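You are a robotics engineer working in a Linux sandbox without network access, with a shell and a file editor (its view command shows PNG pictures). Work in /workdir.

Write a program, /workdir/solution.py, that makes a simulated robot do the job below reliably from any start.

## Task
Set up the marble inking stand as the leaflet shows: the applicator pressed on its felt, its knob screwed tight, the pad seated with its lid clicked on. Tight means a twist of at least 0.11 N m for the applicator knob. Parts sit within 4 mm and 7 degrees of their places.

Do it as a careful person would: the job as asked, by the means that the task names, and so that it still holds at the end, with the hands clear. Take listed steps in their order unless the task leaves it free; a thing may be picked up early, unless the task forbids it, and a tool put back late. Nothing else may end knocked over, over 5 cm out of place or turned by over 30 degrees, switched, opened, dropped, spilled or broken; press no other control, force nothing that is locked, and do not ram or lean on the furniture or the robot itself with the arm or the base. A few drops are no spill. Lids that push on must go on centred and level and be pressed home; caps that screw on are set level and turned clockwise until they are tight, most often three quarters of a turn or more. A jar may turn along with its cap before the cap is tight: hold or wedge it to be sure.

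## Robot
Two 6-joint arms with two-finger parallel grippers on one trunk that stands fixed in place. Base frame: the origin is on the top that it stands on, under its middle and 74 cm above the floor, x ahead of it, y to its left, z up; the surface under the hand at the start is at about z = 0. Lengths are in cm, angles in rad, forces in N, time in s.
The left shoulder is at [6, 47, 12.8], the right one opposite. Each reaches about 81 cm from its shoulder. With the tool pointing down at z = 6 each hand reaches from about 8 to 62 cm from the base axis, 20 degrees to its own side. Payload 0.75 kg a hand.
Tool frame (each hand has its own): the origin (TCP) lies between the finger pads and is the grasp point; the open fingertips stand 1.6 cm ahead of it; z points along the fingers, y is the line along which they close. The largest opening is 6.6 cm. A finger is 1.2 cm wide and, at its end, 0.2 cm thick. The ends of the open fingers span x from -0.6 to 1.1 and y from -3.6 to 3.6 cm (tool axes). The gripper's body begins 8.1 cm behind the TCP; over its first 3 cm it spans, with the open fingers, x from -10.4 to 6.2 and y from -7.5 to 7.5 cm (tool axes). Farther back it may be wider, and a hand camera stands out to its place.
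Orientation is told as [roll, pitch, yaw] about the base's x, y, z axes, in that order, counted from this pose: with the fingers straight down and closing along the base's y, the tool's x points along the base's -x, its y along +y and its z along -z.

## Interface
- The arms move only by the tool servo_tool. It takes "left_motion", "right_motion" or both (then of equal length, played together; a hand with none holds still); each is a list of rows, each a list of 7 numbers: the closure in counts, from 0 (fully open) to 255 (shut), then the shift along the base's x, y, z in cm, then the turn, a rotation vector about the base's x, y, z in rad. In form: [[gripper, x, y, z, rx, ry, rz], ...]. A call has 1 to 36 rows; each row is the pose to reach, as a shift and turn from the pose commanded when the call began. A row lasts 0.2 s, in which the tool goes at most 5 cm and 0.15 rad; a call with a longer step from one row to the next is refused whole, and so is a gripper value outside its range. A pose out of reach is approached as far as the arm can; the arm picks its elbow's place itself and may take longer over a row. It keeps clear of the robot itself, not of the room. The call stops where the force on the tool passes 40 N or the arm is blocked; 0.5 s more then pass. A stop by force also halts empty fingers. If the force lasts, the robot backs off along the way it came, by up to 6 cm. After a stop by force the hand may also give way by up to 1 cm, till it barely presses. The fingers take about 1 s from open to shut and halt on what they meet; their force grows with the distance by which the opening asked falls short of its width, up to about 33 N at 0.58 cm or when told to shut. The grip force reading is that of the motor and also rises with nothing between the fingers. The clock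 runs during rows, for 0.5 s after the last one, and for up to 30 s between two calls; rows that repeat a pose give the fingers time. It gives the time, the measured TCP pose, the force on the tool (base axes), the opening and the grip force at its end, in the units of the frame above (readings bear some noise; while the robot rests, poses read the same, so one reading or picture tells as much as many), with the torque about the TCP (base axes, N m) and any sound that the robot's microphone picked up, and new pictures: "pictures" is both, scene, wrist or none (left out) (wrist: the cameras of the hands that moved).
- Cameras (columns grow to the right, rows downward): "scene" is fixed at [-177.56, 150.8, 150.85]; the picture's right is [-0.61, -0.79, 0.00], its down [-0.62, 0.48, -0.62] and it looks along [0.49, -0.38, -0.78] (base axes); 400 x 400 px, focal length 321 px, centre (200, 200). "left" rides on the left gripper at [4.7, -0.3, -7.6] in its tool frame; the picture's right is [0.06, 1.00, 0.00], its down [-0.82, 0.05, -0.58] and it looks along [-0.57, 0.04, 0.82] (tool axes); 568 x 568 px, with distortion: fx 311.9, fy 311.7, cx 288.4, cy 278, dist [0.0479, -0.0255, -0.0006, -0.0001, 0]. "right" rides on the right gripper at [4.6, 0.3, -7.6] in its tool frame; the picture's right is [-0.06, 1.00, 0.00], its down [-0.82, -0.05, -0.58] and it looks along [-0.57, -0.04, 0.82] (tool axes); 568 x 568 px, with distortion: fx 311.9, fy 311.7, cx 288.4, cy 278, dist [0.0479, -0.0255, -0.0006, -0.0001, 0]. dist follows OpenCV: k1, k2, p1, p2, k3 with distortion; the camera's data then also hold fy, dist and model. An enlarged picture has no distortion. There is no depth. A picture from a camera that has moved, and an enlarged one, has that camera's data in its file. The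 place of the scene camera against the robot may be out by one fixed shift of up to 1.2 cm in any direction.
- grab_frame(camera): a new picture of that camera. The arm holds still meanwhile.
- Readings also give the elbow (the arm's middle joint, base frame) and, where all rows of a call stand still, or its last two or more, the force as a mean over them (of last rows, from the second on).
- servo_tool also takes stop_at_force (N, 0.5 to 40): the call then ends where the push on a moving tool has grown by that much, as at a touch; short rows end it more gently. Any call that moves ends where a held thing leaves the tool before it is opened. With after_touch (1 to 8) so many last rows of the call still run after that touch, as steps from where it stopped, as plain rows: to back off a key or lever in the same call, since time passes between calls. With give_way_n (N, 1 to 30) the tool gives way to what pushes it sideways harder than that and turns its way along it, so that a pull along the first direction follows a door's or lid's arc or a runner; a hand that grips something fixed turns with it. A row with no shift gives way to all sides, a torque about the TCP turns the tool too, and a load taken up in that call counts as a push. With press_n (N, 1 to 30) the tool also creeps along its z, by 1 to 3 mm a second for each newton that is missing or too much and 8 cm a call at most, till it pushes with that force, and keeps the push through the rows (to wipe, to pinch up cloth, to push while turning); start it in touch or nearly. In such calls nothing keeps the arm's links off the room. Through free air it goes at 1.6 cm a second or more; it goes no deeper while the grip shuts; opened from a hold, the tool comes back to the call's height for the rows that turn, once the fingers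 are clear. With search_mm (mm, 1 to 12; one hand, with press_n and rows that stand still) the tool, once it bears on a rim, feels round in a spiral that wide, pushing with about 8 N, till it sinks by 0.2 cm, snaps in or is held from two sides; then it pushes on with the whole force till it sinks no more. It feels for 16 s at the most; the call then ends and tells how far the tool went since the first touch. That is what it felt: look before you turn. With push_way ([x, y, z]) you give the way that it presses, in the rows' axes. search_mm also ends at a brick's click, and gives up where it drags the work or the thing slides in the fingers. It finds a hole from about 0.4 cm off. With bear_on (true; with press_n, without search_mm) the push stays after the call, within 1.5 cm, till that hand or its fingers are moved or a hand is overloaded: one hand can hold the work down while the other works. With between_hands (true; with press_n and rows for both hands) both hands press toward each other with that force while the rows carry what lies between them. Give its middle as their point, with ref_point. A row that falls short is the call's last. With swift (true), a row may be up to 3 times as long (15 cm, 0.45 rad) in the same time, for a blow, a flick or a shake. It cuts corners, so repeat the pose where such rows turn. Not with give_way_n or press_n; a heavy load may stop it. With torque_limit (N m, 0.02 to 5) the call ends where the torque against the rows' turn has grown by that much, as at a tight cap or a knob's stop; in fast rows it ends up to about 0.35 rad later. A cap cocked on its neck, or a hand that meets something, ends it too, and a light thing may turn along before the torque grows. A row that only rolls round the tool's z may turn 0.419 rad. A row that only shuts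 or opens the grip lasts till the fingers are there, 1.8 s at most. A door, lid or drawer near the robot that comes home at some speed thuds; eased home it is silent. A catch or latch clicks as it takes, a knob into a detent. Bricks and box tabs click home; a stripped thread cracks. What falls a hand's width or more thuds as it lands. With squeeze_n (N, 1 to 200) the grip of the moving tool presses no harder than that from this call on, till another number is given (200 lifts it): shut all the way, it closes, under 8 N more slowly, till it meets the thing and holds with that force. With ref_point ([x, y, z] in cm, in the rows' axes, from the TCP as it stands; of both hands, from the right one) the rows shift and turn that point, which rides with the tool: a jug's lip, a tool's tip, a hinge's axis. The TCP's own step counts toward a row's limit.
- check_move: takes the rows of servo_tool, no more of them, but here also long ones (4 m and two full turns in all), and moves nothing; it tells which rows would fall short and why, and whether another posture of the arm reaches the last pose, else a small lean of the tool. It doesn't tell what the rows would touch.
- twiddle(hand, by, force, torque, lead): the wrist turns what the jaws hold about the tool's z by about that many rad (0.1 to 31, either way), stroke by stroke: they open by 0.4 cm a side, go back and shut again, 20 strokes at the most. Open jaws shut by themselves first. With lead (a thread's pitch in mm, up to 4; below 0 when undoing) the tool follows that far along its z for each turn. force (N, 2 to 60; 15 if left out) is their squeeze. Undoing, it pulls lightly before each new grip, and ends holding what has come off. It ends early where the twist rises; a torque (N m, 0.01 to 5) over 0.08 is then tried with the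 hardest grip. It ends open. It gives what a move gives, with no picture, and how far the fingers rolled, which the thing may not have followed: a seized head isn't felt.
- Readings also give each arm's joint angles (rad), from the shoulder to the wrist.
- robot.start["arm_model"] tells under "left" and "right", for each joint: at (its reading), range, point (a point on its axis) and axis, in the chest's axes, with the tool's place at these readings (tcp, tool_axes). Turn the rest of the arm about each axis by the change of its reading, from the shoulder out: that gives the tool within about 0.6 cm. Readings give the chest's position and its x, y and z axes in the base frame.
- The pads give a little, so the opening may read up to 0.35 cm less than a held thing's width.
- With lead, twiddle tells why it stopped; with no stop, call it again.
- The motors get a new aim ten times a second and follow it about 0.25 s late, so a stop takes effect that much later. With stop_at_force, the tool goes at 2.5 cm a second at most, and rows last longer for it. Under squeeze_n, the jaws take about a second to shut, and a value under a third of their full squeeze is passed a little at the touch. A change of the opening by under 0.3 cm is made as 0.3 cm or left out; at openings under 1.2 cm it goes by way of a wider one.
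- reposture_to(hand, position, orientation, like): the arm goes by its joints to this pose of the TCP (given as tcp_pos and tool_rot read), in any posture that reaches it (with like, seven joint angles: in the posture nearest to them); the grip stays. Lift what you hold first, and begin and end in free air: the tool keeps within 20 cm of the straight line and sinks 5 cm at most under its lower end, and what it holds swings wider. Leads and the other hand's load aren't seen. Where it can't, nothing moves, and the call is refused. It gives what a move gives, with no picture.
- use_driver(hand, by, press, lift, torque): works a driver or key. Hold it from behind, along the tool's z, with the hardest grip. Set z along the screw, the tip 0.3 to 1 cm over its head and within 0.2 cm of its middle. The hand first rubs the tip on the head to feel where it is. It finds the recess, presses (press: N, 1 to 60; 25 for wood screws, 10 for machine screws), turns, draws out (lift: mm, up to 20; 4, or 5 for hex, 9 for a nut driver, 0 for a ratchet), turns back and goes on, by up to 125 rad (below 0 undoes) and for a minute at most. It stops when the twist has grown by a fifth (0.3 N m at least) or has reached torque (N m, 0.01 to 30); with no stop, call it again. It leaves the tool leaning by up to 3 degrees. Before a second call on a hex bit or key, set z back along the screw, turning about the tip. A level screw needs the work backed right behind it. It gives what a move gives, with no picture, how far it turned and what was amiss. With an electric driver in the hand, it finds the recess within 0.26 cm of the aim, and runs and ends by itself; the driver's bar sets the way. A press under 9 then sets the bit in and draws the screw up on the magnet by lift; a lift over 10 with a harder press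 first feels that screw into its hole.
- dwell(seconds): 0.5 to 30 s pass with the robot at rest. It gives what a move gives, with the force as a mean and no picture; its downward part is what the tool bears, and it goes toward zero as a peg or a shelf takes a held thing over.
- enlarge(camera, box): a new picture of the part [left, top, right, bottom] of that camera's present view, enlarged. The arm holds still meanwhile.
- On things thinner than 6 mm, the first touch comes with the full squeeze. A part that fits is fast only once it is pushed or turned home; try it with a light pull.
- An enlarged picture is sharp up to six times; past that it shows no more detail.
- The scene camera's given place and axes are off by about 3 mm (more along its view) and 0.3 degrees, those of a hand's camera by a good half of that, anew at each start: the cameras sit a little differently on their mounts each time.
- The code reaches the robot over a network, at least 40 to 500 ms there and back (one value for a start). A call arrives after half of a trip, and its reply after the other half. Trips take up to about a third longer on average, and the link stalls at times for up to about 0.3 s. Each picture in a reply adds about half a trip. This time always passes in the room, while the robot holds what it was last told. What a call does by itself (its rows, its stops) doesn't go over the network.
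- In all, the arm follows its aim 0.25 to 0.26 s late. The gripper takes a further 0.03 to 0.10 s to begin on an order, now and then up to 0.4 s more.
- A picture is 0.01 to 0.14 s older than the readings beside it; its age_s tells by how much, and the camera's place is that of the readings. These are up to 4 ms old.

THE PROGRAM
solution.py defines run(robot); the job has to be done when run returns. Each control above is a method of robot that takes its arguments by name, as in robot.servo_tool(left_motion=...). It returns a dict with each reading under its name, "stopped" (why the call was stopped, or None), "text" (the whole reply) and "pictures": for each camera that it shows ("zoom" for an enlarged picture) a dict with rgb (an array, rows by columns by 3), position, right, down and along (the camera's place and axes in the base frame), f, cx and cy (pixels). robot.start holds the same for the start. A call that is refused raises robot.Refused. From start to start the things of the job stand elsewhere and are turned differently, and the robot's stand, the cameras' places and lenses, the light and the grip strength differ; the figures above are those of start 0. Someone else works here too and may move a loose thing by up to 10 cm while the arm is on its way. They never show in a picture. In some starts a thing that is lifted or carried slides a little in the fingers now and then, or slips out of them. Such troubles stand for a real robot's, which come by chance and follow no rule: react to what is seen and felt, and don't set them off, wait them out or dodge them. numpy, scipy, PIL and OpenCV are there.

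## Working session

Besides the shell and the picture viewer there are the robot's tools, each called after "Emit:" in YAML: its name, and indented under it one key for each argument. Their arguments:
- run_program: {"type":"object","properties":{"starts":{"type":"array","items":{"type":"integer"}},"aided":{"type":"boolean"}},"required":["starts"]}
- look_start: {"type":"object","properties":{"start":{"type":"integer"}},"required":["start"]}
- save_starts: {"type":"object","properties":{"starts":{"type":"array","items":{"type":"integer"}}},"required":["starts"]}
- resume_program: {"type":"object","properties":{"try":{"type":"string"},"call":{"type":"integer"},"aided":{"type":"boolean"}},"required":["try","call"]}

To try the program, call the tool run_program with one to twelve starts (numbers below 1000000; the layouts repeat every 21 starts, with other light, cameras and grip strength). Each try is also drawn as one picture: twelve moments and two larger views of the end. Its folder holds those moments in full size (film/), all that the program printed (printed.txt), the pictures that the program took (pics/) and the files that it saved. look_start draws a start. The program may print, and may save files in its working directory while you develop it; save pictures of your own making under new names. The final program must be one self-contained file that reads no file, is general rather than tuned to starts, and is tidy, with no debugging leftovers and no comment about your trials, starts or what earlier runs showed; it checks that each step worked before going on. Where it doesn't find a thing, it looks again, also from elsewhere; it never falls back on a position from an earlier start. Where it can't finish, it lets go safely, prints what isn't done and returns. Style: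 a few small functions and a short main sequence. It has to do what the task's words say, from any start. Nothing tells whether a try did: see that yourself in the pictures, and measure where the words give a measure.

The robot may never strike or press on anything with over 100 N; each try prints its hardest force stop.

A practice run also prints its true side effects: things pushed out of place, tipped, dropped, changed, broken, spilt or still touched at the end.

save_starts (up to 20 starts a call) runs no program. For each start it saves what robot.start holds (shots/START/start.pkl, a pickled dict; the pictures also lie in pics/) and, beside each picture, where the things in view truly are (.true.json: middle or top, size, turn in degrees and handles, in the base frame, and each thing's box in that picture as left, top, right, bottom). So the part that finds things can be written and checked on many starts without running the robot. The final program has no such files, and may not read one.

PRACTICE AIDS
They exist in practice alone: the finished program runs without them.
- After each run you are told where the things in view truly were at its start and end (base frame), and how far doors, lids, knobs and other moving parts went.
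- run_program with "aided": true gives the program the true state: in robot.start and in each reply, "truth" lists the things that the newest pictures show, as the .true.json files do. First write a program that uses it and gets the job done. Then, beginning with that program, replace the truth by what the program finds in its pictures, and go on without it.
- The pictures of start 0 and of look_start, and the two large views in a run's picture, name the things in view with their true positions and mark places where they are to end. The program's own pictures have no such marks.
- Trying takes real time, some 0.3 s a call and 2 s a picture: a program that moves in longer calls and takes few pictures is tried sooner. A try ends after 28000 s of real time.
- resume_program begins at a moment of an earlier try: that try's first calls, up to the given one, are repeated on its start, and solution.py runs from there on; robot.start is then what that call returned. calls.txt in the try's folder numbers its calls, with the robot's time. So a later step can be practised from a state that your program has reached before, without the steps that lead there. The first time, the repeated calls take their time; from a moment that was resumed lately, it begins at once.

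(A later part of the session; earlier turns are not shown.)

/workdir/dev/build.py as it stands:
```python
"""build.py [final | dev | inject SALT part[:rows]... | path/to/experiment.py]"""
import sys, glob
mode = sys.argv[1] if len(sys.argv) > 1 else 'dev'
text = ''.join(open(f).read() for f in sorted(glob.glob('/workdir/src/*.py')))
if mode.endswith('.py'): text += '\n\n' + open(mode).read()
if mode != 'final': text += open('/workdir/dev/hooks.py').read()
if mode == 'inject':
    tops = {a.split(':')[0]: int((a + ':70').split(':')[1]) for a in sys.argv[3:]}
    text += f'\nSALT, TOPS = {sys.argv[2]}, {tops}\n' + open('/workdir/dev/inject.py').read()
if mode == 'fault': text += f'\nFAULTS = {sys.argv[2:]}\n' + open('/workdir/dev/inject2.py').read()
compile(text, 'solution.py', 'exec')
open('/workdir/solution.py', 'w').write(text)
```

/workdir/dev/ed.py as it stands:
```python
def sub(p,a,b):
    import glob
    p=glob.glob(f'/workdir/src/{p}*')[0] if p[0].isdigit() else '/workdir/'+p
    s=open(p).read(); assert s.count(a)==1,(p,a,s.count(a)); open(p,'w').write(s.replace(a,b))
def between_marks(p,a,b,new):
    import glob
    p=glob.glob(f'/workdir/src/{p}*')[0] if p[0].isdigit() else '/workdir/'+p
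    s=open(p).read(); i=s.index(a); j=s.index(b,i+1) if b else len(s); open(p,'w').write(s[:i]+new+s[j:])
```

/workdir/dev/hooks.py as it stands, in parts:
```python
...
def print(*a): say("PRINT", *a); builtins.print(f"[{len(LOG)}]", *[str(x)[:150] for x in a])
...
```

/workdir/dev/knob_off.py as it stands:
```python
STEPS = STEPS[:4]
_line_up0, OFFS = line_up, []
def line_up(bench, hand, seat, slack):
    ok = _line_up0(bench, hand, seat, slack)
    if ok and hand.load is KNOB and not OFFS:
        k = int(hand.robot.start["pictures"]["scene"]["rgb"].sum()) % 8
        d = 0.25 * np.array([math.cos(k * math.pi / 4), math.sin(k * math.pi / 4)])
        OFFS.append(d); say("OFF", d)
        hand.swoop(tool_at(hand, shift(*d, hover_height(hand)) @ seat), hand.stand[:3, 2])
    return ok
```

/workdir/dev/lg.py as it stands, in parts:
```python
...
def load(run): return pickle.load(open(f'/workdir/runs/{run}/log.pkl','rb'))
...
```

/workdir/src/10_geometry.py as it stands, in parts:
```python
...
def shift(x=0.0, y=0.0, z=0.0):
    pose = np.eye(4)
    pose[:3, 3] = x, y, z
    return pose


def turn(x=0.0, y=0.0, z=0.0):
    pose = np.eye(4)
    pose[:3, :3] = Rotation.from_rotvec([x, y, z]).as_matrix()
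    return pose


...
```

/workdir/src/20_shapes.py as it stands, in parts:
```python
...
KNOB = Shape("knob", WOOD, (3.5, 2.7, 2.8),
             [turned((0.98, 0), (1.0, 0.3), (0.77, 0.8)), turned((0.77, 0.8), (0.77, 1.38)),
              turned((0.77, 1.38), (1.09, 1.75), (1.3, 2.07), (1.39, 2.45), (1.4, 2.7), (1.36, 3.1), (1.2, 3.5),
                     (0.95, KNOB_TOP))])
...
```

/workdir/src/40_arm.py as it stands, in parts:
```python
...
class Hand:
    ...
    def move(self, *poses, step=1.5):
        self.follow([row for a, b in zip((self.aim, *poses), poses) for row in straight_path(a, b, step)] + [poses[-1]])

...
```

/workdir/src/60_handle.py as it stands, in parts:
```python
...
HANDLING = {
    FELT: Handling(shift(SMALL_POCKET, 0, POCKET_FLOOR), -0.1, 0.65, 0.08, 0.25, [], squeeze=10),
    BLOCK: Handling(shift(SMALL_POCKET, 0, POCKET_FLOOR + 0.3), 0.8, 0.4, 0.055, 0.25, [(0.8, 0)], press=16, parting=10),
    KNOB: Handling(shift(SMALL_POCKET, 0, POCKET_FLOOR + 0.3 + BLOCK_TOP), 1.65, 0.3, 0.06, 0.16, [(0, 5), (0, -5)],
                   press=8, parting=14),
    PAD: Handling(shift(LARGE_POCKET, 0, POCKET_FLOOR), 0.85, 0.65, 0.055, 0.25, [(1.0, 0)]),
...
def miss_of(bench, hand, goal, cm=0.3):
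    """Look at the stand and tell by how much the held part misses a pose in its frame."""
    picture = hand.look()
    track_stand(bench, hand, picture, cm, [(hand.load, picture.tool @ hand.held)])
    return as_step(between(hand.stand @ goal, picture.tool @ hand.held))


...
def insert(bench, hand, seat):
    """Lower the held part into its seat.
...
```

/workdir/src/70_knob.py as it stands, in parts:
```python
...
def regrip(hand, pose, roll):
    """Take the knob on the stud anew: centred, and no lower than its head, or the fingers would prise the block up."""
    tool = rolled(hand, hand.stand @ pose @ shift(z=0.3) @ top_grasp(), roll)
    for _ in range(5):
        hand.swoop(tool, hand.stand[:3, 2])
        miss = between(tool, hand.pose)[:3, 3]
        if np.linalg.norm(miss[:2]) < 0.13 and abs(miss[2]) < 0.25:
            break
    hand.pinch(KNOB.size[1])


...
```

```bash
cd /workdir; cat > /tmp/a.py <<'E'
import sys; sys.path.insert(0,'/workdir/dev')
from ed import *
sub('70', '''    for _ in range(5):
        hand.move(hand.aim @ turn(z=0.6), shift(z=-0.1) @ hand.aim)
        miss = miss_of(bench, hand, seat)
        if miss[2] < HANDLING[KNOB].sunk:
            return
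''', '''    for slack in (0, 0.03, 0.06, 0.09, 0.12, 0.15):
        hand.move(hand.aim @ turn(z=0.6), shift(z=-0.1) @ hand.aim)
        miss = miss_of(bench, hand, seat)
        if miss[2] < HANDLING[KNOB].sunk + slack and np.linalg.norm(miss[:2]) < 0.24 + slack:
            return
''')
sub('60', '1.65, 0.3, 0.06, 0.16,', '1.65, 0.3, 0.06, 0.05,')
E
python3 /tmp/a.py; sed -i 's/d = 0.25 \*/d = 0.3 */' dev/knob_off.py; python3 dev/build.py dev/knob_off.py
```

```text
(no output)
```

Emit:
run_program:
  starts: [401,402,403,404,405,406,407,408,446,468]
  aided: true

```text
start 401: the program ran to its end; ended at 606 s after 276 calls; force stops 0; side effects: none; picture: runs/079_start401/film.png
truly, at the start (base frame, cm): marble inking stand middle [20.0, -4.2, 1.1], turned -148.0 degrees; applicator block middle [25.6, 15.3, 2.1], turned 161.0 degrees; small solvent pad middle [5.2, -27.0, 1.8], turned -19.0 degrees; applicator knob middle [17.6, 32.5, 2.2], turned 8.0 degrees; solvent pad lid middle [19.3, -19.3, 1.5], turned -29.0 degrees; craft foil roll middle [68.0, -53.0, 7.5], turned 90.0 degrees; applicator parts board middle [15.9, 25.7, 0.8], turned -86.0 degrees; solvent pad board middle [15.6, -25.9, 0.4], turned -94.0 degrees; inking leaflet middle [48.9, -6.0, 13.3], turned -110.0 degrees
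truly, at the end (base frame, cm): marble inking stand middle [20.0, -4.2, 1.1], turned -148.0 degrees; white blending felt middle [24.0, -1.7, 1.6], turned -151.0 degrees; applicator block middle [24.0, -1.7, 3.2], turned 30.0 degrees; small solvent pad middle [5.2, -27.0, 1.8], turned -19.0 degrees; applicator knob middle [24.0, -1.7, 5.7], turned -149.0 degrees; solvent pad lid middle [19.3, -19.3, 1.5], turned -29.0 degrees; applicator parts board middle [15.9, 25.7, 0.8], turned -86.0 degrees; solvent pad board middle [15.6, -25.9, 0.4], turned -94.0 degrees
[276] The inking stand is set up.

start 402: the program ran to its end; ended at 642 s after 260 calls; force stops 0; side effects: none; picture: runs/079_start402/film.png
truly, at the start (base frame, cm): marble inking stand middle [20.2, -1.3, 1.1], turned -129.0 degrees; applicator block middle [28.4, 22.3, 2.0], turned 107.0 degrees; inking leaflet middle [46.9, -7.7, 13.3], turned -103.0 degrees; applicator parts board middle [16.6, 26.9, 0.8], turned -73.0 degrees; solvent pad board middle [15.7, -27.6, 0.4], turned -116.0 degrees; blank tag carton middle [67.0, 48.0, 3.0], turned -98.0 degrees
truly, at the end (base frame, cm): marble inking stand middle [20.2, -1.3, 1.1], turned -129.0 degrees; applicator block middle [23.1, 2.4, 3.2], turned 49.0 degrees; small solvent pad middle [12.4, -17.7, 2.0], turned -74.0 degrees; applicator knob middle [23.1, 2.4, 5.7], turned -134.0 degrees; solvent pad lid middle [22.8, -31.8, 1.5], turned 122.0 degrees; applicator parts board middle [16.6, 26.9, 0.8], turned -73.0 degrees; solvent pad board middle [15.7, -27.6, 0.4], turned -116.0 degrees
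[260] The inking stand is set up.

start 403: the program ran to its end; ended at 568 s after 239 calls; force stops 0; side effects: none; picture: runs/079_start403/film.png
truly, at the start (base frame, cm): marble inking stand middle [19.7, 0.9, 1.1], turned 19.0 degrees; applicator block middle [20.6, 23.4, 2.3], turned -117.0 degrees; small solvent pad middle [13.1, -25.6, 2.0], turned 65.0 degrees; solvent pad lid middle [20.9, -14.5, 1.1], turned -31.0 degrees; craft foil roll middle [68.0, -53.0, 7.5], turned 90.0 degrees; applicator parts board middle [11.8, 23.8, 0.8], turned -70.0 degrees; inking leaflet middle [47.3, 8.5, 13.3], turned -72.0 degrees; solvent pad board middle [12.5, -26.7, 0.4], turned -97.0 degrees; blank tag carton middle [67.0, 48.0, 3.0], turned -98.0 degrees
truly, at the end (base frame, cm): marble inking stand middle [19.7, 0.8, 1.1], turned 19.0 degrees; white blending felt middle [15.3, -0.7, 1.6], turned 17.0 degrees; applicator block middle [15.3, -0.7, 3.2], turned -163.0 degrees; small solvent pad middle [13.1, -25.6, 2.0], turned 65.0 degrees; applicator knob middle [15.3, -0.7, 5.7], turned -32.0 degrees; solvent pad lid middle [20.9, -14.5, 1.1], turned -31.0 degrees; applicator parts board middle [11.8, 23.8, 0.8], turned -70.0 degrees; solvent pad board middle [12.5, -26.7, 0.4], turned -97.0 degrees
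[239] The inking stand is set up.

start 404: the program ran to its end; ended at 620 s after 276 calls; force stops 0; side effects: none; picture: runs/079_start404/film.png
truly, at the start (base frame, cm): marble inking stand middle [22.1, -2.0, 1.1], turned 158.0 degrees; applicator block middle [22.8, 31.4, 1.9], turned -44.0 degrees; small solvent pad middle [5.4, -14.9, 1.7], turned -62.0 degrees; craft foil roll middle [68.0, -53.0, 7.5], turned 90.0 degrees; applicator parts board middle [11.7, 26.6, 0.8], turned -79.0 degrees; inking leaflet middle [48.2, -12.8, 13.3], turned -80.0 degrees; solvent pad board middle [13.5, -24.4, 0.4], turned -110.0 degrees; blank tag carton middle [67.0, 48.0, 3.0], turned -98.0 degrees
truly, at the end (base frame, cm): marble inking stand middle [22.1, -2.0, 1.1], turned 158.0 degrees; white blending felt middle [26.6, -3.8, 1.6], turned 155.0 degrees; applicator block middle [26.5, -3.7, 3.2], turned 156.0 degrees; small solvent pad middle [5.4, -14.9, 1.7], turned -62.0 degrees; applicator knob middle [26.5, -3.7, 5.7], turned -84.0 degrees; solvent pad lid middle [21.9, -16.4, 1.4], turned 150.0 degrees; applicator parts board middle [11.7, 26.6, 0.8], turned -79.0 degrees; solvent pad board middle [13.5, -24.4, 0.4], turned -110.0 degrees
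[276] The inking stand is set up.

start 405: the program ran to its end; ended at 635 s after 236 calls; force stops 0; side effects: none; picture: runs/079_start405/film.png
truly, at the start (base frame, cm): marble inking stand middle [22.5, 5.4, 1.1], turned 21.0 degrees; applicator block middle [26.9, 28.5, 1.5], turned 77.0 degrees; solvent pad lid middle [28.0, -22.1, 1.2], turned 92.0 degrees; craft foil roll middle [68.0, -53.0, 7.5], turned 90.0 degrees; solvent pad board middle [15.8, -25.1, 0.4], turned -104.0 degrees; blank tag carton middle [67.0, 48.0, 3.0], turned -98.0 degrees; applicator parts board middle [12.4, 26.0, 0.8], turned -91.0 degrees
truly, at the end (base frame, cm): marble inking stand middle [22.5, 5.3, 1.1], turned 21.0 degrees; applicator block middle [18.1, 3.7, 3.2], turned 19.0 degrees; small solvent pad middle [7.1, -15.4, 1.7], turned 97.0 degrees; applicator knob middle [18.1, 3.7, 5.7], turned -136.0 degrees; solvent pad lid middle [28.0, -22.1, 1.2], turned 92.0 degrees; applicator parts board middle [12.4, 26.0, 0.8], turned -91.0 degrees; solvent pad board middle [15.8, -25.1, 0.4], turned -104.0 degrees
[236] The inking stand is set up.

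start 406: the program ran to its end; ended at 645 s after 272 calls; force stops 0; side effects: none; picture: runs/079_start406/film.png
truly, at the start (base frame, cm): marble inking stand middle [17.5, -3.1, 1.1], turned -19.0 degrees; applicator block middle [26.7, 14.5, 1.5], turned -61.0 degrees; craft foil roll middle [68.0, -53.0, 7.5], turned 90.0 degrees; applicator parts board middle [15.0, 26.5, 0.8], turned -90.0 degrees; solvent pad board middle [18.9, -23.7, 0.4], turned -97.0 degrees
truly, at the end (base frame, cm): marble inking stand middle [17.5, -3.2, 1.1], turned -19.0 degrees; applicator block middle [13.1, -1.7, 3.2], turned -21.0 degrees; small solvent pad middle [19.1, -16.5, 2.0], turned -138.0 degrees; applicator knob middle [13.1, -1.7, 5.7], turned 151.0 degrees; solvent pad lid middle [28.5, -25.0, 1.4], turned -152.0 degrees; applicator parts board middle [14.8, 26.8, 0.8], turned -90.0 degrees; solvent pad board middle [18.9, -23.7, 0.4], turned -97.0 degrees
[272] The inking stand is set up.

start 407: the program ran to its end; ended at 565 s after 269 calls; force stops 0; side effects: none; picture: runs/079_start407/film.png
truly, at the start (base frame, cm): marble inking stand middle [18.8, 4.7, 1.1], turned -14.0 degrees; small solvent pad middle [17.2, -18.1, 2.0], turned 56.0 degrees; solvent pad lid middle [4.2, -18.6, 1.1], turned 132.0 degrees; craft foil roll middle [68.0, -53.0, 7.5], turned 90.0 degrees; applicator parts board middle [13.2, 26.1, 0.8], turned -78.0 degrees; solvent pad board middle [18.1, -19.1, 0.4], turned -59.0 degrees; inking leaflet middle [47.4, 1.0, 13.3], turned -100.0 degrees
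truly, at the end (base frame, cm): marble inking stand middle [18.8, 4.7, 1.1], turned -15.0 degrees; applicator block middle [14.3, 5.9, 3.2], turned -17.0 degrees; small solvent pad middle [17.2, -18.1, 2.0], turned 56.0 degrees; applicator knob middle [14.3, 5.9, 5.7], turned -74.0 degrees; solvent pad lid middle [4.2, -18.6, 1.1], turned 132.0 degrees; applicator parts board middle [13.2, 26.1, 0.8], turned -78.0 degrees; solvent pad board middle [18.1, -19.1, 0.4], turned -59.0 degrees
[269] The inking stand is set up.

start 408: the program ran to its end; ended at 650 s after 255 calls; force stops 0; side effects: none; picture: runs/079_start408/film.png
truly, at the start (base frame, cm): marble inking stand middle [16.7, 1.9, 1.1], turned -49.0 degrees; white blending felt middle [20.8, -20.1, 1.8], turned 83.0 degrees; applicator block middle [24.1, -29.8, 2.3], turned 11.0 degrees; small solvent pad middle [26.8, 27.1, 2.0], turned 158.0 degrees; solvent pad lid middle [26.9, 16.0, 1.5], turned -1.0 degrees; applicator parts board middle [16.1, -24.1, 0.8], turned 83.0 degrees; solvent pad board middle [18.3, 23.3, 0.4], turned 90.0 degrees
truly, at the end (base frame, cm): marble inking stand middle [16.7, 1.9, 1.1], turned -49.0 degrees; applicator block middle [13.7, 5.4, 3.2], turned 129.0 degrees; small solvent pad middle [26.8, 27.1, 2.0], turned 158.0 degrees; applicator knob middle [13.7, 5.4, 5.7], turned 138.0 degrees; solvent pad lid middle [26.9, 16.0, 1.5], turned -1.0 degrees; applicator parts board middle [16.1, -24.1, 0.8], turned 83.0 degrees; solvent pad board middle [18.3, 23.3, 0.4], turned 90.0 degrees; inking leaflet middle [-19.3, -1.4, 13.3], turned 86.0 degrees
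[52] knob: the knob has moved
[255] The inking stand is set up.

start 446: the program ran to its end; ended at 628 s after 282 calls; force stops 0; side effects: none; picture: runs/079_start446/film.png
truly, at the start (base frame, cm): marble inking stand middle [22.1, -2.0, 1.1], turned 158.0 degrees; applicator block middle [22.8, 31.4, 1.9], turned -44.0 degrees; small solvent pad middle [5.4, -14.9, 1.7], turned -62.0 degrees; solvent pad lid middle [21.9, -16.4, 1.4], turned 150.0 degrees; craft foil roll middle [68.0, -53.0, 7.5], turned 90.0 degrees; inking leaflet middle [48.2, -12.8, 13.3], turned -80.0 degrees; applicator parts board middle [11.7, 26.6, 0.8], turned -79.0 degrees; solvent pad board middle [13.5, -24.4, 0.4], turned -110.0 degrees
truly, at the end (base frame, cm): marble inking stand middle [22.1, -1.9, 1.1], turned 158.0 degrees; white blending felt middle [26.5, -3.7, 1.6], turned 156.0 degrees; applicator block middle [26.5, -3.7, 3.2], turned 156.0 degrees; small solvent pad middle [5.4, -14.9, 1.7], turned -62.0 degrees; applicator knob middle [26.5, -3.7, 5.7], turned 179.0 degrees; solvent pad lid middle [21.9, -16.4, 1.4], turned 150.0 degrees; applicator parts board middle [11.7, 26.6, 0.8], turned -79.0 degrees; solvent pad board middle [13.5, -24.4, 0.4], turned -110.0 degrees
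[282] The inking stand is set up.

start 468: the program ran to its end; ended at 534 s after 235 calls; force stops 0; side effects: none; picture: runs/079_start468/film.png
truly, at the start (base frame, cm): marble inking stand middle [22.5, 5.4, 1.1], turned 21.0 degrees; applicator block middle [26.9, 28.5, 1.5], turned 77.0 degrees; solvent pad lid middle [28.0, -22.1, 1.2], turned 92.0 degrees; craft foil roll middle [68.0, -53.0, 7.5], turned 90.0 degrees; applicator parts board middle [12.4, 26.0, 0.8], turned -91.0 degrees; solvent pad board middle [15.8, -25.1, 0.4], turned -104.0 degrees
truly, at the end (base frame, cm): marble inking stand middle [22.5, 5.3, 1.1], turned 21.0 degrees; white blending felt middle [18.1, 3.7, 1.6], turned 19.0 degrees; applicator block middle [18.1, 3.6, 3.2], turned 19.0 degrees; small solvent pad middle [7.1, -15.4, 1.7], turned 97.0 degrees; applicator knob middle [18.1, 3.6, 5.7], turned -157.0 degrees; solvent pad lid middle [28.0, -22.1, 1.2], turned 92.0 degrees; applicator parts board middle [12.4, 26.0, 0.8], turned -91.0 degrees; solvent pad board middle [15.8, -25.1, 0.4], turned -104.0 degrees
[235] The inking stand is set up.
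```

```bash
cd /workdir; for d in runs/079_*; do echo $d; grep -h "work_onto_stud" $d/out.txt | cut -c1-135 | awk '{$2="";print}'; done
```

```text
runs/079_start401
[186]  [-1.2 2.5 2.4 0.6 -0.6 -0.5] st 0.96/0.35 est [-0.2 -2.8 8.9] true [ 0.5 -2.8 8.5 -5. 1. ] Fz 11.4
[189]  [ 0.2 -0.1 -0.3 0.6 -0.5 -0.8] st 0.97/0.35 est [-0.2 0.1 6.2] true [ 0.7 -0.5 6.5 -5. 1. ] Fz 8.4
runs/079_start402
[168]  [-2.4 -5.9 2.2 -0.8 0.3 -0.4] st 1.00/0.25 est [2.9 5.7 8.7] true [ 2.6 4. 8.5 18. 3. ] Fz 9.6
[171]  [ 0.9 0.7 -1.3 -0.8 0.2 -2.1] st 0.99/0.22 est [-0.9 -0.7 5.2] true [-0. -0.7 6.5 -3. 0. ] Fz 9.0
runs/079_start403
[139]  [ 1.6 -1.9 -0.3 -0.3 -0.5 -0.1] st 0.99/0.23 est [2.1 1.4 6.2] true [ 1.8 0.8 6.5 -58. 1. ] Fz 10.1
[142]  [ 0.7 -1.8 -0.5 -0.3 -0.5 -0.3] st 0.99/0.22 est [1.9 0.5 6. ] true [ 1.5 -0.2 6.5 -59. 1. ] Fz 10.1
runs/079_start404
[179]  [ 2.2 5.4 1. 0.9 -0.3 -0.4] st 0.98/0.28 est [-0.2 -5.8 7.5] true [ -1.1 -6.5 8.5 -56. 6. ] Fz 9.2
[182]  [ 0.4 2.3 1.2 1.3 -0.5 -0.3] st 0.97/0.29 est [ 0.4 -2.3 7.7] true [ -0.3 -2.9 8.5 -55. 4. ] Fz 8.3
[185]  [-1.6 -0.8 -1.3 1.2 -0.1 -2.1] st 0.97/0.29 est [1.2 1.3 5.2] true [ 0.8 -0.3 6.5 -57. 0. ] Fz 8.0
runs/079_start405
[146]  [-4. -5.7 2. -0.6 0.5 -0.4] st 0.98/0.26 est [-2. -6.6 8.5] true [-1.4 -6.1 8.5 40. 5. ] Fz 7.7
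[149]  [-0.9 0.9 -0.4 -0.6 0.4 -0.9] st 0.98/0.28 est [-1.1 0.6 6.1] true [-1.1 0.3 6.5 39. 1. ] Fz 9.0
runs/079_start406
[184]  [ 0.2 0.4 -0.6 -0. -0.7 -0.6] st 1.00/0.19 est [-0.3 0.4 5.9] true [ -0.8 0.5 6.5 -16. 0. ] Fz 10.1
runs/079_start407
[134]  [ 1.7 -0.5 2.4 0.5 0.7 -0. ] st 0.99/0.31 est [-1. 1.4 8.9] true [ -2. 2.2 8.5 -44. 2. ] Fz 13.7
[137]  [ 1. -0.5 2.4 0.5 0.6 -0.3] st 0.98/0.31 est [-0.6 1. 8.9] true [ -0.8 1.5 8.5 -44. 3. ] Fz 10.3
[140]  [-0.4 0.3 -0.2 0.3 0.6 -0.1] st 0.98/0.31 est [ 0.1 -0.5 6.3] true [ -0.5 0.5 6.5 -44. 1. ] Fz 6.1
runs/079_start408
[162]  [-3.5 1.6 2.4 0.9 0.5 0.2] st 0.99/0.25 est [3.7 1. 8.9] true [ 2.2 1.8 8.5 19. 4. ] Fz 9.6
[165]  [-0.5 0.3 -0.4 0.6 0.8 -2.9] st 1.00/0.25 est [0.6 0.1 6.1] true [ 0.1 1. 6.5 15. 0. ] Fz 7.6
runs/079_start446
[196]  [ 3.9 2.3 0.6 0.5 -0.3 -0.4] st 0.98/0.27 est [-2.8 -3.5 7.1] true [ -3.1 -4.1 8.5 -53. 5. ] Fz 9.0
[199]  [ 1.3 -0.3 -1.2 0.7 -0.3 -0.6] st 0.97/0.28 est [-1.3 -0.2 5.3] true [ -1.5 -0.2 6.5 -53. 6. ] Fz 8.2
runs/079_start468
[141]  [ 0.4 -3.7 2.5 -0.8 0.5 -0.1] st 0.98/0.29 est [ 1.5 -3.4 9. ] true [ 1.9 -3. 8.5 0. 2. ] Fz 11.2
[144]  [-0.3 -1.6 2.1 -0.9 0.6 -0.1] st 0.98/0.29 est [ 0.2 -1.7 8.6] true [-1.1 0.3 6.5 0. 0. ] Fz 7.0
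[147]  [-0.4 0.4 0. -1.3 0.6 -0.4] st 0.98/0.29 est [-0.5 0.3 6.5] true [-1.1 0.3 6.5 0. 0. ] Fz 12.5
```

```bash
cd /workdir; python3 dev/build.py dev; cat dev/summ.py
```

```text
"""summ.py RUNPREFIX: one line per run"""
import sys,glob,re
for d in sorted(glob.glob(f'/workdir/runs/{sys.argv[1]}*')):
    L=open(d+'/out.txt').read().split('\n'); n=0; out=[]; tw=[]; fz=0; sus=[]
    for l in L:
        if ' line_up ' in l: n+=1
        if ' insert ' in l: out.append(f'{n}'); n=0
        if 'INSPECT' in l:
            if n: out.append(f'{n}'); n=0
            out.append(l.split()[2][0]+('' if 'True' in l else '!')+re.search(r'su (\S+)/',l)[1][1:])
        if ' twist ' in l: tw.append(l.split()[2])
        if ' stroke ' in l: fz=max(fz,abs(float(re.search(r'Fz (\S+)',l)[1])))
        if '  seize ' in l and 'lean' in l: sus.append(l.split()[2][0]+l.split()[3][0].upper()+l.split()[5]+('' if float(l.split()[9])<6 else f'(F{l.split()[9]})'))
    print(d.split('/')[-1],' '.join(out),'|',' '.join(sus),'| tw',tw[-2:],'strokes',sum(' stroke ' in l for l in L),'Fz',fz,'room',min([float(l.split()[2]) for l in L if 'ROOM' in l],default=''),'REACH'*any('REACH' in l for l in L),[l for l in L if 'real time' in l][0].split('] ')[1])
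```

Emit:
run_program:
  starts: [504,505,506,507,508,509,510,511,512,513,514,515]
  aided: true

```text
start 504: the program ran to its end; ended at 659 s after 307 calls; force stops 0; side effects: none; picture: runs/080_start504/film.png
truly, at the start (base frame, cm): marble inking stand middle [20.6, 0.4, 1.1], turned 18.0 degrees; applicator block middle [27.2, 25.8, 2.3], turned -1.0 degrees; small solvent pad middle [26.5, -38.2, 1.2], turned 126.0 degrees; solvent pad lid middle [1.1, -17.6, 0.7], turned -177.0 degrees; craft foil roll middle [68.0, -53.0, 7.5], turned 90.0 degrees; applicator parts board middle [20.0, 24.1, 0.8], turned -76.0 degrees; solvent pad board middle [17.3, -23.3, 0.4], turned -76.0 degrees
truly, at the end (base frame, cm): marble inking stand middle [20.6, 0.4, 1.1], turned 18.0 degrees; white blending felt middle [16.0, -1.1, 1.6], turned 16.0 degrees; applicator block middle [16.1, -1.1, 3.2], turned -164.0 degrees; small solvent pad middle [24.0, 1.5, 2.6], turned 18.0 degrees; applicator knob middle [16.1, -1.1, 5.7], turned -82.0 degrees; solvent pad lid middle [24.0, 1.5, 3.5], turned -162.0 degrees; solvent pad board middle [17.3, -23.3, 0.4], turned -76.0 degrees; applicator parts board middle [20.0, 24.1, 0.8], turned -76.0 degrees
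[307] The inking stand is set up.

start 505: the program ran to its end; ended at 796 s after 346 calls; force stops 0; side effects: none; picture: runs/080_start505/film.png
truly, at the start (base frame, cm): marble inking stand middle [21.2, 0.2, 1.1], turned -90.0 degrees; applicator block middle [2.0, 23.7, 1.5], turned -114.0 degrees; solvent pad lid middle [21.4, -22.0, 1.5], turned -151.0 degrees; craft foil roll middle [68.0, -53.0, 7.5], turned 90.0 degrees; applicator parts board middle [17.5, 21.0, 0.8], turned -89.0 degrees; solvent pad board middle [13.4, -27.0, 0.4], turned -98.0 degrees
truly, at the end (base frame, cm): marble inking stand middle [21.1, 0.6, 1.1], turned -90.0 degrees; white blending felt middle [20.9, 5.5, 1.6], turned -91.0 degrees; applicator block middle [21.1, 5.3, 3.2], turned -92.0 degrees; applicator knob middle [21.1, 5.3, 5.7], turned -139.0 degrees; solvent pad lid middle [21.1, -2.9, 3.5], turned -90.0 degrees; solvent pad board middle [13.4, -27.0, 0.4], turned -98.0 degrees; applicator parts board middle [17.5, 21.0, 0.8], turned -89.0 degrees
[346] The inking stand is set up.

start 506: the program ran to its end; ended at 798 s after 385 calls; force stops 0; side effects: none; picture: runs/080_start506/film.png
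truly, at the start (base frame, cm): marble inking stand middle [20.0, -4.2, 1.1], turned -148.0 degrees; applicator block middle [25.6, 15.3, 2.1], turned 161.0 degrees; craft foil roll middle [68.0, -53.0, 7.5], turned 90.0 degrees; applicator parts board middle [15.9, 25.7, 0.8], turned -86.0 degrees; solvent pad board middle [15.6, -25.9, 0.4], turned -94.0 degrees; inking leaflet middle [48.9, -6.0, 13.3], turned -110.0 degrees
truly, at the end (base frame, cm): marble inking stand middle [20.0, -4.2, 1.1], turned -148.0 degrees; applicator block middle [24.0, -1.7, 3.2], turned 30.0 degrees; small solvent pad middle [16.9, -6.1, 2.6], turned -148.0 degrees; applicator knob middle [24.0, -1.7, 5.7], turned -121.0 degrees; solvent pad lid middle [16.9, -6.1, 3.5], turned -148.0 degrees; applicator parts board middle [15.9, 25.7, 0.8], turned -86.0 degrees; solvent pad board middle [15.6, -25.9, 0.4], turned -94.0 degrees
[135] block: the stand is not where it was
[385] The inking stand is set up.

start 507: the program ran to its end; ended at 761 s after 384 calls; force stops 0; side effects: none; picture: runs/080_start507/film.png
truly, at the start (base frame, cm): marble inking stand middle [20.2, -1.3, 1.1], turned -129.0 degrees; applicator block middle [28.4, 22.3, 2.0], turned 107.0 degrees; craft foil roll middle [68.0, -53.0, 7.5], turned 90.0 degrees; solvent pad board middle [15.7, -27.6, 0.4], turned -116.0 degrees; applicator parts board middle [16.6, 26.9, 0.8], turned -73.0 degrees; inking leaflet middle [46.9, -7.8, 13.3], turned -103.0 degrees
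truly, at the end (base frame, cm): marble inking stand middle [20.2, -1.3, 1.1], turned -129.0 degrees; applicator block middle [23.1, 2.3, 3.2], turned -130.0 degrees; small solvent pad middle [17.9, -4.0, 2.6], turned -129.0 degrees; applicator knob middle [23.1, 2.3, 5.7], turned -104.0 degrees; solvent pad lid middle [17.9, -4.0, 3.5], turned 51.0 degrees; solvent pad board middle [15.7, -27.6, 0.4], turned -116.0 degrees; applicator parts board middle [16.6, 26.9, 0.8], turned -73.0 degrees
[384] The inking stand is set up.

start 508: the program ran to its end; ended at 648 s after 296 calls; force stops 0; side effects: none; picture: runs/080_start508/film.png
truly, at the start (base frame, cm): marble inking stand middle [19.7, 0.9, 1.1], turned 19.0 degrees; applicator block middle [20.6, 23.4, 2.3], turned -117.0 degrees; small solvent pad middle [13.1, -25.6, 2.0], turned 65.0 degrees; solvent pad lid middle [20.9, -14.5, 1.1], turned -31.0 degrees; craft foil roll middle [68.0, -53.0, 7.5], turned 90.0 degrees; blank tag carton middle [67.0, 48.0, 3.0], turned -98.0 degrees; solvent pad board middle [12.5, -26.7, 0.4], turned -97.0 degrees; inking leaflet middle [47.3, 8.5, 13.3], turned -72.0 degrees; applicator parts board middle [11.8, 23.8, 0.8], turned -70.0 degrees
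truly, at the end (base frame, cm): marble inking stand middle [19.7, 0.9, 1.1], turned 19.0 degrees; white blending felt middle [15.3, -0.7, 1.6], turned 17.0 degrees; applicator block middle [15.3, -0.7, 3.2], turned -163.0 degrees; applicator knob middle [15.3, -0.7, 5.7], turned -27.0 degrees; solvent pad lid middle [23.1, 2.0, 3.5], turned 20.0 degrees; applicator parts board middle [11.8, 23.8, 0.8], turned -70.0 degrees; solvent pad board middle [12.5, -26.8, 0.4], turned -97.0 degrees
[296] The inking stand is set up.

start 509: the program ran to its end; ended at 767 s after 338 calls; force stops 0; side effects: none; picture: runs/080_start509/film.png
truly, at the start (base frame, cm): marble inking stand middle [22.1, -2.0, 1.1], turned 158.0 degrees; applicator block middle [22.8, 31.4, 1.9], turned -44.0 degrees; small solvent pad middle [5.4, -14.9, 1.7], turned -62.0 degrees; solvent pad lid middle [21.9, -16.4, 1.4], turned 150.0 degrees; craft foil roll middle [68.0, -53.0, 7.5], turned 90.0 degrees; applicator parts board middle [11.7, 26.6, 0.8], turned -79.0 degrees; inking leaflet middle [48.2, -12.8, 13.3], turned -80.0 degrees; solvent pad board middle [13.5, -24.4, 0.4], turned -110.0 degrees
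truly, at the end (base frame, cm): marble inking stand middle [22.2, -1.6, 1.1], turned 157.0 degrees; applicator block middle [26.5, -3.5, 3.2], turned 155.0 degrees; small solvent pad middle [18.8, -0.2, 2.6], turned 157.0 degrees; applicator knob middle [26.5, -3.5, 5.7], turned -96.0 degrees; solvent pad lid middle [18.8, -0.2, 3.5], turned 157.0 degrees; applicator parts board middle [11.7, 26.6, 0.8], turned -79.0 degrees; solvent pad board middle [13.4, -24.4, 0.4], turned -110.0 degrees
[338] The inking stand is set up.

start 510: the program ran to its end; ended at 747 s after 350 calls; force stops 0; side effects: none; picture: runs/080_start510/film.png
truly, at the start (base frame, cm): marble inking stand middle [22.5, 5.4, 1.1], turned 21.0 degrees; white blending felt middle [8.1, 21.6, 1.8], turned -91.0 degrees; applicator block middle [26.9, 28.5, 1.5], turned 77.0 degrees; small solvent pad middle [7.1, -15.4, 1.7], turned 97.0 degrees; applicator knob middle [11.6, 33.4, 2.2], turned -145.0 degrees; solvent pad lid middle [28.0, -22.1, 1.2], turned 92.0 degrees; craft foil roll middle [68.0, -53.0, 7.5], turned 90.0 degrees; applicator parts board middle [12.4, 26.0, 0.8], turned -91.0 degrees; solvent pad board middle [15.8, -25.1, 0.4], turned -104.0 degrees; inking leaflet middle [49.2, 6.3, 13.3], turned -98.0 degrees; blank tag carton middle [67.0, 48.0, 3.0], turned -98.0 degrees
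truly, at the end (base frame, cm): marble inking stand middle [22.5, 5.4, 1.1], turned 21.0 degrees; applicator block middle [18.0, 3.7, 3.2], turned 19.0 degrees; small solvent pad middle [25.8, 6.8, 2.6], turned 20.0 degrees; applicator knob middle [18.0, 3.7, 5.7], turned 179.0 degrees; solvent pad lid middle [25.8, 6.8, 3.5], turned -160.0 degrees; applicator parts board middle [12.4, 26.0, 0.8], turned -91.0 degrees; solvent pad board middle [15.8, -25.1, 0.4], turned -104.0 degrees
[313] lid: the right arm was stopped: stopped in row 5 (right hand): the held thing left the tool; the commanded pose is now the measured one
[350] The inking stand is set up.

start 511: the program ran to its end; ended at 796 s after 350 calls; force stops 0; side effects: none; picture: runs/080_start511/film.png
truly, at the start (base frame, cm): marble inking stand middle [17.5, -3.1, 1.1], turned -19.0 degrees; applicator block middle [26.7, 14.5, 1.5], turned -61.0 degrees; small solvent pad middle [19.1, -16.5, 2.0], turned -138.0 degrees; solvent pad lid middle [28.5, -25.0, 1.4], turned -152.0 degrees; craft foil roll middle [68.0, -53.0, 7.5], turned 90.0 degrees; applicator parts board middle [15.0, 26.5, 0.8], turned -90.0 degrees; solvent pad board middle [18.9, -23.7, 0.4], turned -97.0 degrees; inking leaflet middle [45.7, 0.5, 13.3], turned -86.0 degrees
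truly, at the end (base frame, cm): marble inking stand middle [17.5, -3.1, 1.1], turned -19.0 degrees; white blending felt middle [13.0, -1.5, 1.6], turned -21.0 degrees; applicator block middle [13.0, -1.6, 3.2], turned -21.0 degrees; small solvent pad middle [21.0, -4.2, 2.6], turned -19.0 degrees; applicator knob middle [13.0, -1.6, 5.7], turned 150.0 degrees; solvent pad lid middle [21.0, -4.2, 3.5], turned -19.0 degrees; applicator parts board middle [14.8, 26.8, 0.8], turned -90.0 degrees; solvent pad board middle [18.9, -23.7, 0.4], turned -97.0 degrees
[350] The inking stand is set up.

start 512: the program ran to its end; ended at 634 s after 287 calls; force stops 0; side effects: none; picture: runs/080_start512/film.png
truly, at the start (base frame, cm): marble inking stand middle [18.8, 4.7, 1.1], turned -14.0 degrees; small solvent pad middle [17.2, -18.1, 2.0], turned 56.0 degrees; solvent pad lid middle [4.2, -18.6, 1.1], turned 132.0 degrees; inking leaflet middle [47.4, 1.0, 13.3], turned -100.0 degrees; solvent pad board middle [18.1, -19.1, 0.4], turned -59.0 degrees; applicator parts board middle [13.2, 26.1, 0.8], turned -78.0 degrees; blank tag carton middle [67.0, 48.0, 3.0], turned -98.0 degrees
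truly, at the end (base frame, cm): marble inking stand middle [18.8, 4.6, 1.1], turned -15.0 degrees; applicator block middle [14.3, 5.8, 3.2], turned -17.0 degrees; small solvent pad middle [22.2, 3.6, 2.6], turned 165.0 degrees; applicator knob middle [14.3, 5.8, 5.7], turned -55.0 degrees; solvent pad lid middle [22.2, 3.6, 3.5], turned 165.0 degrees; applicator parts board middle [13.2, 26.1, 0.8], turned -78.0 degrees; solvent pad board middle [18.1, -19.1, 0.4], turned -59.0 degrees
[287] The inking stand is set up.

start 513: the program ran to its end; ended at 713 s after 316 calls; force stops 0; side effects: none; picture: runs/080_start513/film.png
truly, at the start (base frame, cm): marble inking stand middle [16.7, 1.9, 1.1], turned -49.0 degrees; applicator block middle [24.2, -29.8, 2.3], turned 11.0 degrees; small solvent pad middle [26.8, 27.1, 2.0], turned 158.0 degrees; solvent pad lid middle [26.9, 16.0, 1.5], turned -1.0 degrees; applicator parts board middle [16.1, -24.1, 0.8], turned 83.0 degrees; solvent pad board middle [18.3, 23.3, 0.4], turned 90.0 degrees
truly, at the end (base frame, cm): marble inking stand middle [16.8, 1.9, 1.1], turned -49.0 degrees; applicator block middle [13.7, 5.4, 3.2], turned 129.0 degrees; small solvent pad middle [19.2, -0.9, 2.6], turned 131.0 degrees; applicator knob middle [13.7, 5.4, 5.7], turned 169.0 degrees; solvent pad lid middle [19.2, -0.9, 3.5], turned -49.0 degrees; applicator parts board middle [16.1, -24.1, 0.8], turned 83.0 degrees; solvent pad board middle [18.3, 23.3, 0.4], turned 90.0 degrees; inking leaflet middle [-19.3, -1.4, 13.3], turned 86.0 degrees
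[316] The inking stand is set up.

start 514: the program ran to its end; ended at 672 s after 253 calls; force stops 0; side effects: none; picture: runs/080_start514/film.png
truly, at the start (base frame, cm): marble inking stand middle [19.9, 3.0, 1.1], turned -143.0 degrees; applicator block middle [6.6, 23.8, 1.9], turned 46.0 degrees; small solvent pad middle [4.5, -15.2, 1.6], turned -167.0 degrees; solvent pad lid middle [21.8, -21.7, 1.5], turned -145.0 degrees; craft foil roll middle [68.0, -53.0, 7.5], turned 90.0 degrees; solvent pad board middle [14.8, -27.1, 0.4], turned -104.0 degrees; applicator parts board middle [18.3, 25.1, 0.8], turned -89.0 degrees; inking leaflet middle [47.0, -8.8, 13.3], turned -106.0 degrees
truly, at the end (base frame, cm): marble inking stand middle [19.9, 3.0, 1.1], turned -143.0 degrees; applicator block middle [23.7, 5.8, 3.2], turned 35.0 degrees; small solvent pad middle [0.1, -9.6, 1.2], turned -165.0 degrees; applicator knob middle [23.7, 5.8, 5.7], turned 139.0 degrees; solvent pad lid middle [21.8, -21.7, 1.5], turned -145.0 degrees; solvent pad board middle [14.8, -27.1, 0.4], turned -104.0 degrees; applicator parts board middle [18.3, 25.1, 0.8], turned -89.0 degrees
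[225] pad: the pad has moved
[236] pad: the right arm fell short
[250] pad: the right arm fell short
[250] pad: the right arm has no room there
[250] pad: the right arm has no room there
[250] pad: the right arm has no room there
[250] pad: the right arm has no room there
[250] pad: the right arm has no room there
[253] Not done: the pad seated in the large pocket, the lid clicked on

start 515: the program ran to its end; ended at 838 s after 330 calls; force stops 0; side effects: none; picture: runs/080_start515/film.png
truly, at the start (base frame, cm): marble inking stand middle [18.8, 0.4, 1.1], turned 41.0 degrees; applicator block middle [2.5, 22.4, 1.5], turned -76.0 degrees; solvent pad lid middle [27.7, -20.6, 0.7], turned -25.0 degrees; inking leaflet middle [45.2, -5.4, 13.3], turned -94.0 degrees; applicator parts board middle [16.6, 22.3, 0.8], turned -85.0 degrees; solvent pad board middle [10.4, -24.9, 0.4], turned -86.0 degrees; blank tag carton middle [67.0, 48.0, 3.0], turned -98.0 degrees
truly, at the end (base frame, cm): marble inking stand middle [18.8, 0.4, 1.1], turned 41.0 degrees; applicator block middle [15.2, -2.6, 3.2], turned 39.0 degrees; applicator knob middle [15.2, -2.6, 5.7], turned -48.0 degrees; solvent pad lid middle [21.5, 2.7, 3.5], turned 41.0 degrees; solvent pad board middle [10.4, -24.9, 0.4], turned -86.0 degrees; applicator parts board middle [16.6, 22.3, 0.8], turned -85.0 degrees
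[330] The inking stand is set up.
```

```bash
cd /workdir; awk -F'[][]' '$2>=214' runs/080_start514/out.txt | cut -c1-220; python3 - <<'E'
import pickle,numpy as np
L=pickle.load(open('/workdir/runs/080_start514/log.pkl','rb'))
for e in L[226:253]:
    if e['call']=='servo_tool':
        h='left' if 'left_motion' in e['args'] else 'right'
        m=e['args'][h+'_motion']
        t=e['text']
        print(e['n'],h[0],len(m),np.round(m[-1],2).tolist(),e[h+'_tcp_pos'],e[h+'_tool_rot'],e[h+'_joint angles'], t[:260].split('\n')[0] if 'reach' in t else '')
    elif e['call']=='check_move': print(e['n'],'check',e['text'][:300].replace('\n',' '))
E
```

```text
[214] stand right [20.4  4.1 -0.5  0.1 -0.  -2.5] 0.90/0.91
[218]   locate pad 4 [  4.5 -13.8  -0. ] lean 6 su 0.92/1.00 [([4.5, -15.2, 1.6], 6)]
[218]   LOCATED pad (array([  4.5, -13.8,  -0. ]), 6) ([4.5, -15.2, 1.6], 6)
[222]    take pad moved [ 0.4 -2.4 -0.8 -1.5 -1.4 -0.4] su 0.88/1.00 at [ 0.2  1.1 99.8]
[225]    take pad moved [-15.3   7.4  20.3  -2.4   1.5   1.5] su 0.25/1.00 at [-16.4  -7.8  42.1]
[225]   seize pad right lean 2 w 6.59 Fz 2.5 None
[225] PRINT pad: the pad has moved
[229] stand right [20.1  4.2 -0.5  0.1 -0.  -2.5] 0.84/0.95
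[232]   locate pad 4 [  5.3 -16.8  -1.3] lean 12 su 0.47/1.00 [([0.1, -9.6, 1.2], 0)]
[232]   locate pad 13 [ 0.1 -8.  -0.9] lean 4 su 0.87/1.00 [([0.1, -9.6, 1.2], 0)]
[234]   locate pad 4 [-0.6 -8.1 -0.4] lean 2 su 0.99/1.00 [([0.1, -9.6, 1.2], 0)]
[234]   LOCATED pad (array([-0.6, -8.1, -0.4]), 2) ([0.1, -9.6, 1.2], 0)
[234]    ROOM -0.7 wrapped seize
[234]   REACH w 7 (row 7: the arm would meet the robot's body; short by 0.0 cm and 0.105 rad)
[236]   seize pad right lean 16 w 6.59 Fz 0.2 None
[236] PRINT pad: the right arm fell short
[240] stand right [20.4  4.1 -0.5  0.1 -0.  -2.5] 0.89/0.96
[244]   locate pad 4 [-0.1 -8.1 -0.5] lean 5 su 0.96/1.00 [([0.1, -9.6, 1.2], 0)]
[244]   LOCATED pad (array([-0.1, -8.1, -0.5]), 5) ([0.1, -9.6, 1.2], 0)
[244]    ROOM 0.2 wrapped seize
[248]   REACH w 15 (row 15: the arm would meet the robot's body; short by 0.0 cm and 0.14 rad)
[249]   REACH w 1 (row 1: the arm would meet the robot's body; short by 1.5 cm and 0.07 rad)
[250]   seize pad right lean 19 w 6.59 Fz 0.9 None
[250] PRINT pad: the right arm fell short
[250]    ROOM -2.8 study_stand look_over
[250] stand right [20.4  4.1 -0.5  0.1 -0.  -2.5] None
[250] PRINT pad: the right arm has no room there
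[250]    ROOM -2.8 study_stand look_over
[250] stand right [20.4  4.1 -0.5  0.1 -0.  -2.5] None
[250] PRINT pad: the right arm has no room there
[250]    ROOM -2.8 study_stand look_over
[250] stand right [20.4  4.1 -0.5  0.1 -0.  -2.5] None
[250] PRINT pad: the right arm has no room there
[250]    ROOM -2.8 study_stand look_over
[250] stand right [20.4  4.1 -0.5  0.1 -0.  -2.5] None
[250] PRINT pad: the right arm has no room there
[250]    ROOM -2.8 study_stand look_over
[250] stand right [20.4  4.1 -0.5  0.1 -0.  -2.5] None
[250] PRINT pad: the right arm has no room there
[251]    ROOM -1.9 run run
[251]   REACH w 2 (row 2: the arm would meet the robot's body; short by 1.2 cm and 0.07 rad)
[252]   REACH w 1 (row 1: the arm would meet the robot's body; short by 1.5 cm and 0.07 rad)
[253] PRINT Not done: the pad seated in the large pocket, the lid clicked on
[253] real time 327 cpu 19 robot 672.2
227 r 36 [0.0, 2.97, 17.43, 0.76, -0.0, 0.0, -1.81] [26.81, -12.79, 22.35] [-0.012, -0.009, -1.237] [1.023, 0.15, 0.0, 1.396, 0.002, 1.611, 2.26] 
228 r 24 [0.0, -7.43, 17.84, -7.76, -0.0, -0.0, 0.29] [19.43, 5.03, 14.33] [-0.016, -0.012, -0.944] [1.318, 0.721, 0.0, 0.752, 0.002, 1.688, 2.26] 
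230 r 36 [0.0, 6.43, -29.52, 8.19, 0.0, -0.0, -0.47] [25.8, -23.99, 22.76] [-0.021, -0.015, -1.404] [0.86, -0.168, 0.0, 1.759, 0.002, 1.574, 2.262] 
231 r 34 [0.0, -22.82, 9.9, -10.19, 0.0, 0.0, 1.62] [3.02, -14.38, 13.16] [-0.011, -0.004, 0.208] [1.663, -0.044, 0.0, 1.951, -0.003, 1.244, 1.456] 
233 r 16 [0.0, -7.9, 5.07, -0.98, 0.07, -0.29, 0.05] [-4.79, -9.24, 12.04] [-0.014, -0.297, 0.258] [1.995, 0.199, 0.0, 1.709, -0.3, 1.311, 1.827] 
235 r 29 [0.0, 0.29, -0.27, 0.73, -0.91, -0.29, 2.99] [-4.67, -9.47, 12.52] [-0.204, -0.234, 0.895] [1.998, 0.197, 0.0, 1.696, -0.305, 1.342, 1.21] t: 603.1
236 r 3 [0.0, 3.44, -2.46, 1.14, 0.01, 0.04, -0.1] [-1.46, -11.62, 13.97] [-0.171, -0.227, 0.794] [1.93, 0.08, 0.0, 1.798, -0.284, 1.335, 1.232] 
237 r 36 [0.0, 25.23, -18.07, 8.34, -0.02, 0.27, -0.1] [23.8, -29.93, 22.77] [0.025, -0.005, 0.651] [0.745, -0.375, 0.0, 1.951, 0.024, 1.56, 0.093] 
238 r 36 [0.0, 0.94, 25.55, -2.85, -0.0, -0.0, 1.41] [24.81, -4.63, 19.6] [0.039, -0.005, 2.061] [1.141, 0.391, 0.0, 1.136, 0.026, 1.642, -0.92] 
239 r 11 [0.0, -3.93, 7.42, -4.15, -0.0, 0.0, 0.13] [20.95, 2.98, 15.35] [0.044, -0.004, 2.187] [1.269, 0.649, 0.0, 0.846, 0.03, 1.677, -0.916] 
241 r 36 [0.0, 3.64, -31.33, 7.35, 0.0, -0.0, -0.49] [24.63, -28.04, 23.02] [0.042, -0.005, 1.698] [0.771, -0.288, 0.0, 1.868, 0.03, 1.592, -0.929] 
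242 r 36 [0.0, -16.93, 14.69, -6.8, 0.17, 0.19, -1.68] [7.72, -13.66, 16.62] [0.245, -0.016, 0.007] [1.52, -0.213, 0.0, 2.032, 0.0, 1.079, 1.51] 
243 r 7 [0.0, -8.84, 1.76, -3.08, 0.07, 0.01, 0.24] [-1.19, -11.83, 13.5] [0.319, -0.015, 0.251] [1.772, -0.141, 0.0, 2.084, 0.003, 0.88, 1.515] 
245 r 36 [0.0, 25.11, -18.09, 9.54, -0.23, -0.21, 0.95] [23.65, -29.95, 22.71] [0.028, -0.002, 1.211] [0.747, -0.368, 0.0, 1.948, 0.024, 1.574, -0.464] 
246 r 36 [0.0, -28.38, 19.99, -9.53, -0.27, -0.34, 2.14] [-4.53, -9.97, 13.48] [-0.033, 0.333, -2.913] [2.018, 0.143, 0.0, 1.742, -0.346, 1.312, -1.26] 
247 r 1 [0.0, 0.0, 0.0, 0.0, 0.0, -0.0, -0.0] [-4.52, -9.98, 13.45] [-0.033, 0.333, -2.913] [2.018, 0.143, 0.0, 1.744, -0.346, 1.312, -1.26] 
248 check right hand would fall short: row 1 (row 1: the arm would meet the robot's body; short by 3.5 cm and 0.0 rad; no clear posture reaches the last pose from here)
249 r 28 [0.0, -0.01, -0.02, 0.25, 1.01, 0.44, -2.94] [-4.44, -9.85, 13.71] [-0.328, -0.068, 1.775] [2.016, 0.129, 0.0, 1.754, -0.347, 1.292, 0.353] t: 664.5
250 r 3 [0.0, 3.56, -2.52, 1.04, 0.02, 0.04, -0.22] [-4.43, -9.86, 13.72] [-0.328, -0.068, 1.775] [2.016, 0.127, 0.0, 1.756, -0.349, 1.292, 0.353] t: 665.4
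251 l 18 [0.0, -14.0, -5.0, 10.0, 0.0, 0.2, -0.0] [10.22, 24.85, 32.32] [-0.002, 0.211, 0.018] [1.206, -0.363, 0.0, 1.634, 0.213, 1.934, 1.292] 
252 r 31 [0.0, 14.43, -15.14, 18.28, 0.0, 0.48, -1.77] [-4.42, -9.9, 13.74] [-0.328, -0.068, 1.777] [2.016, 0.126, 0.0, 1.758, -0.349, 1.29, 0.353] t: 671.2
253 r 3 [0.0, 3.55, -2.51, 1.03, 0.02, 0.04, -0.22] [-4.41, -9.92, 13.72] [-0.328, -0.068, 1.777] [2.016, 0.126, 0.0, 1.758, -0.349, 1.29, 0.353] t: 672.2
```

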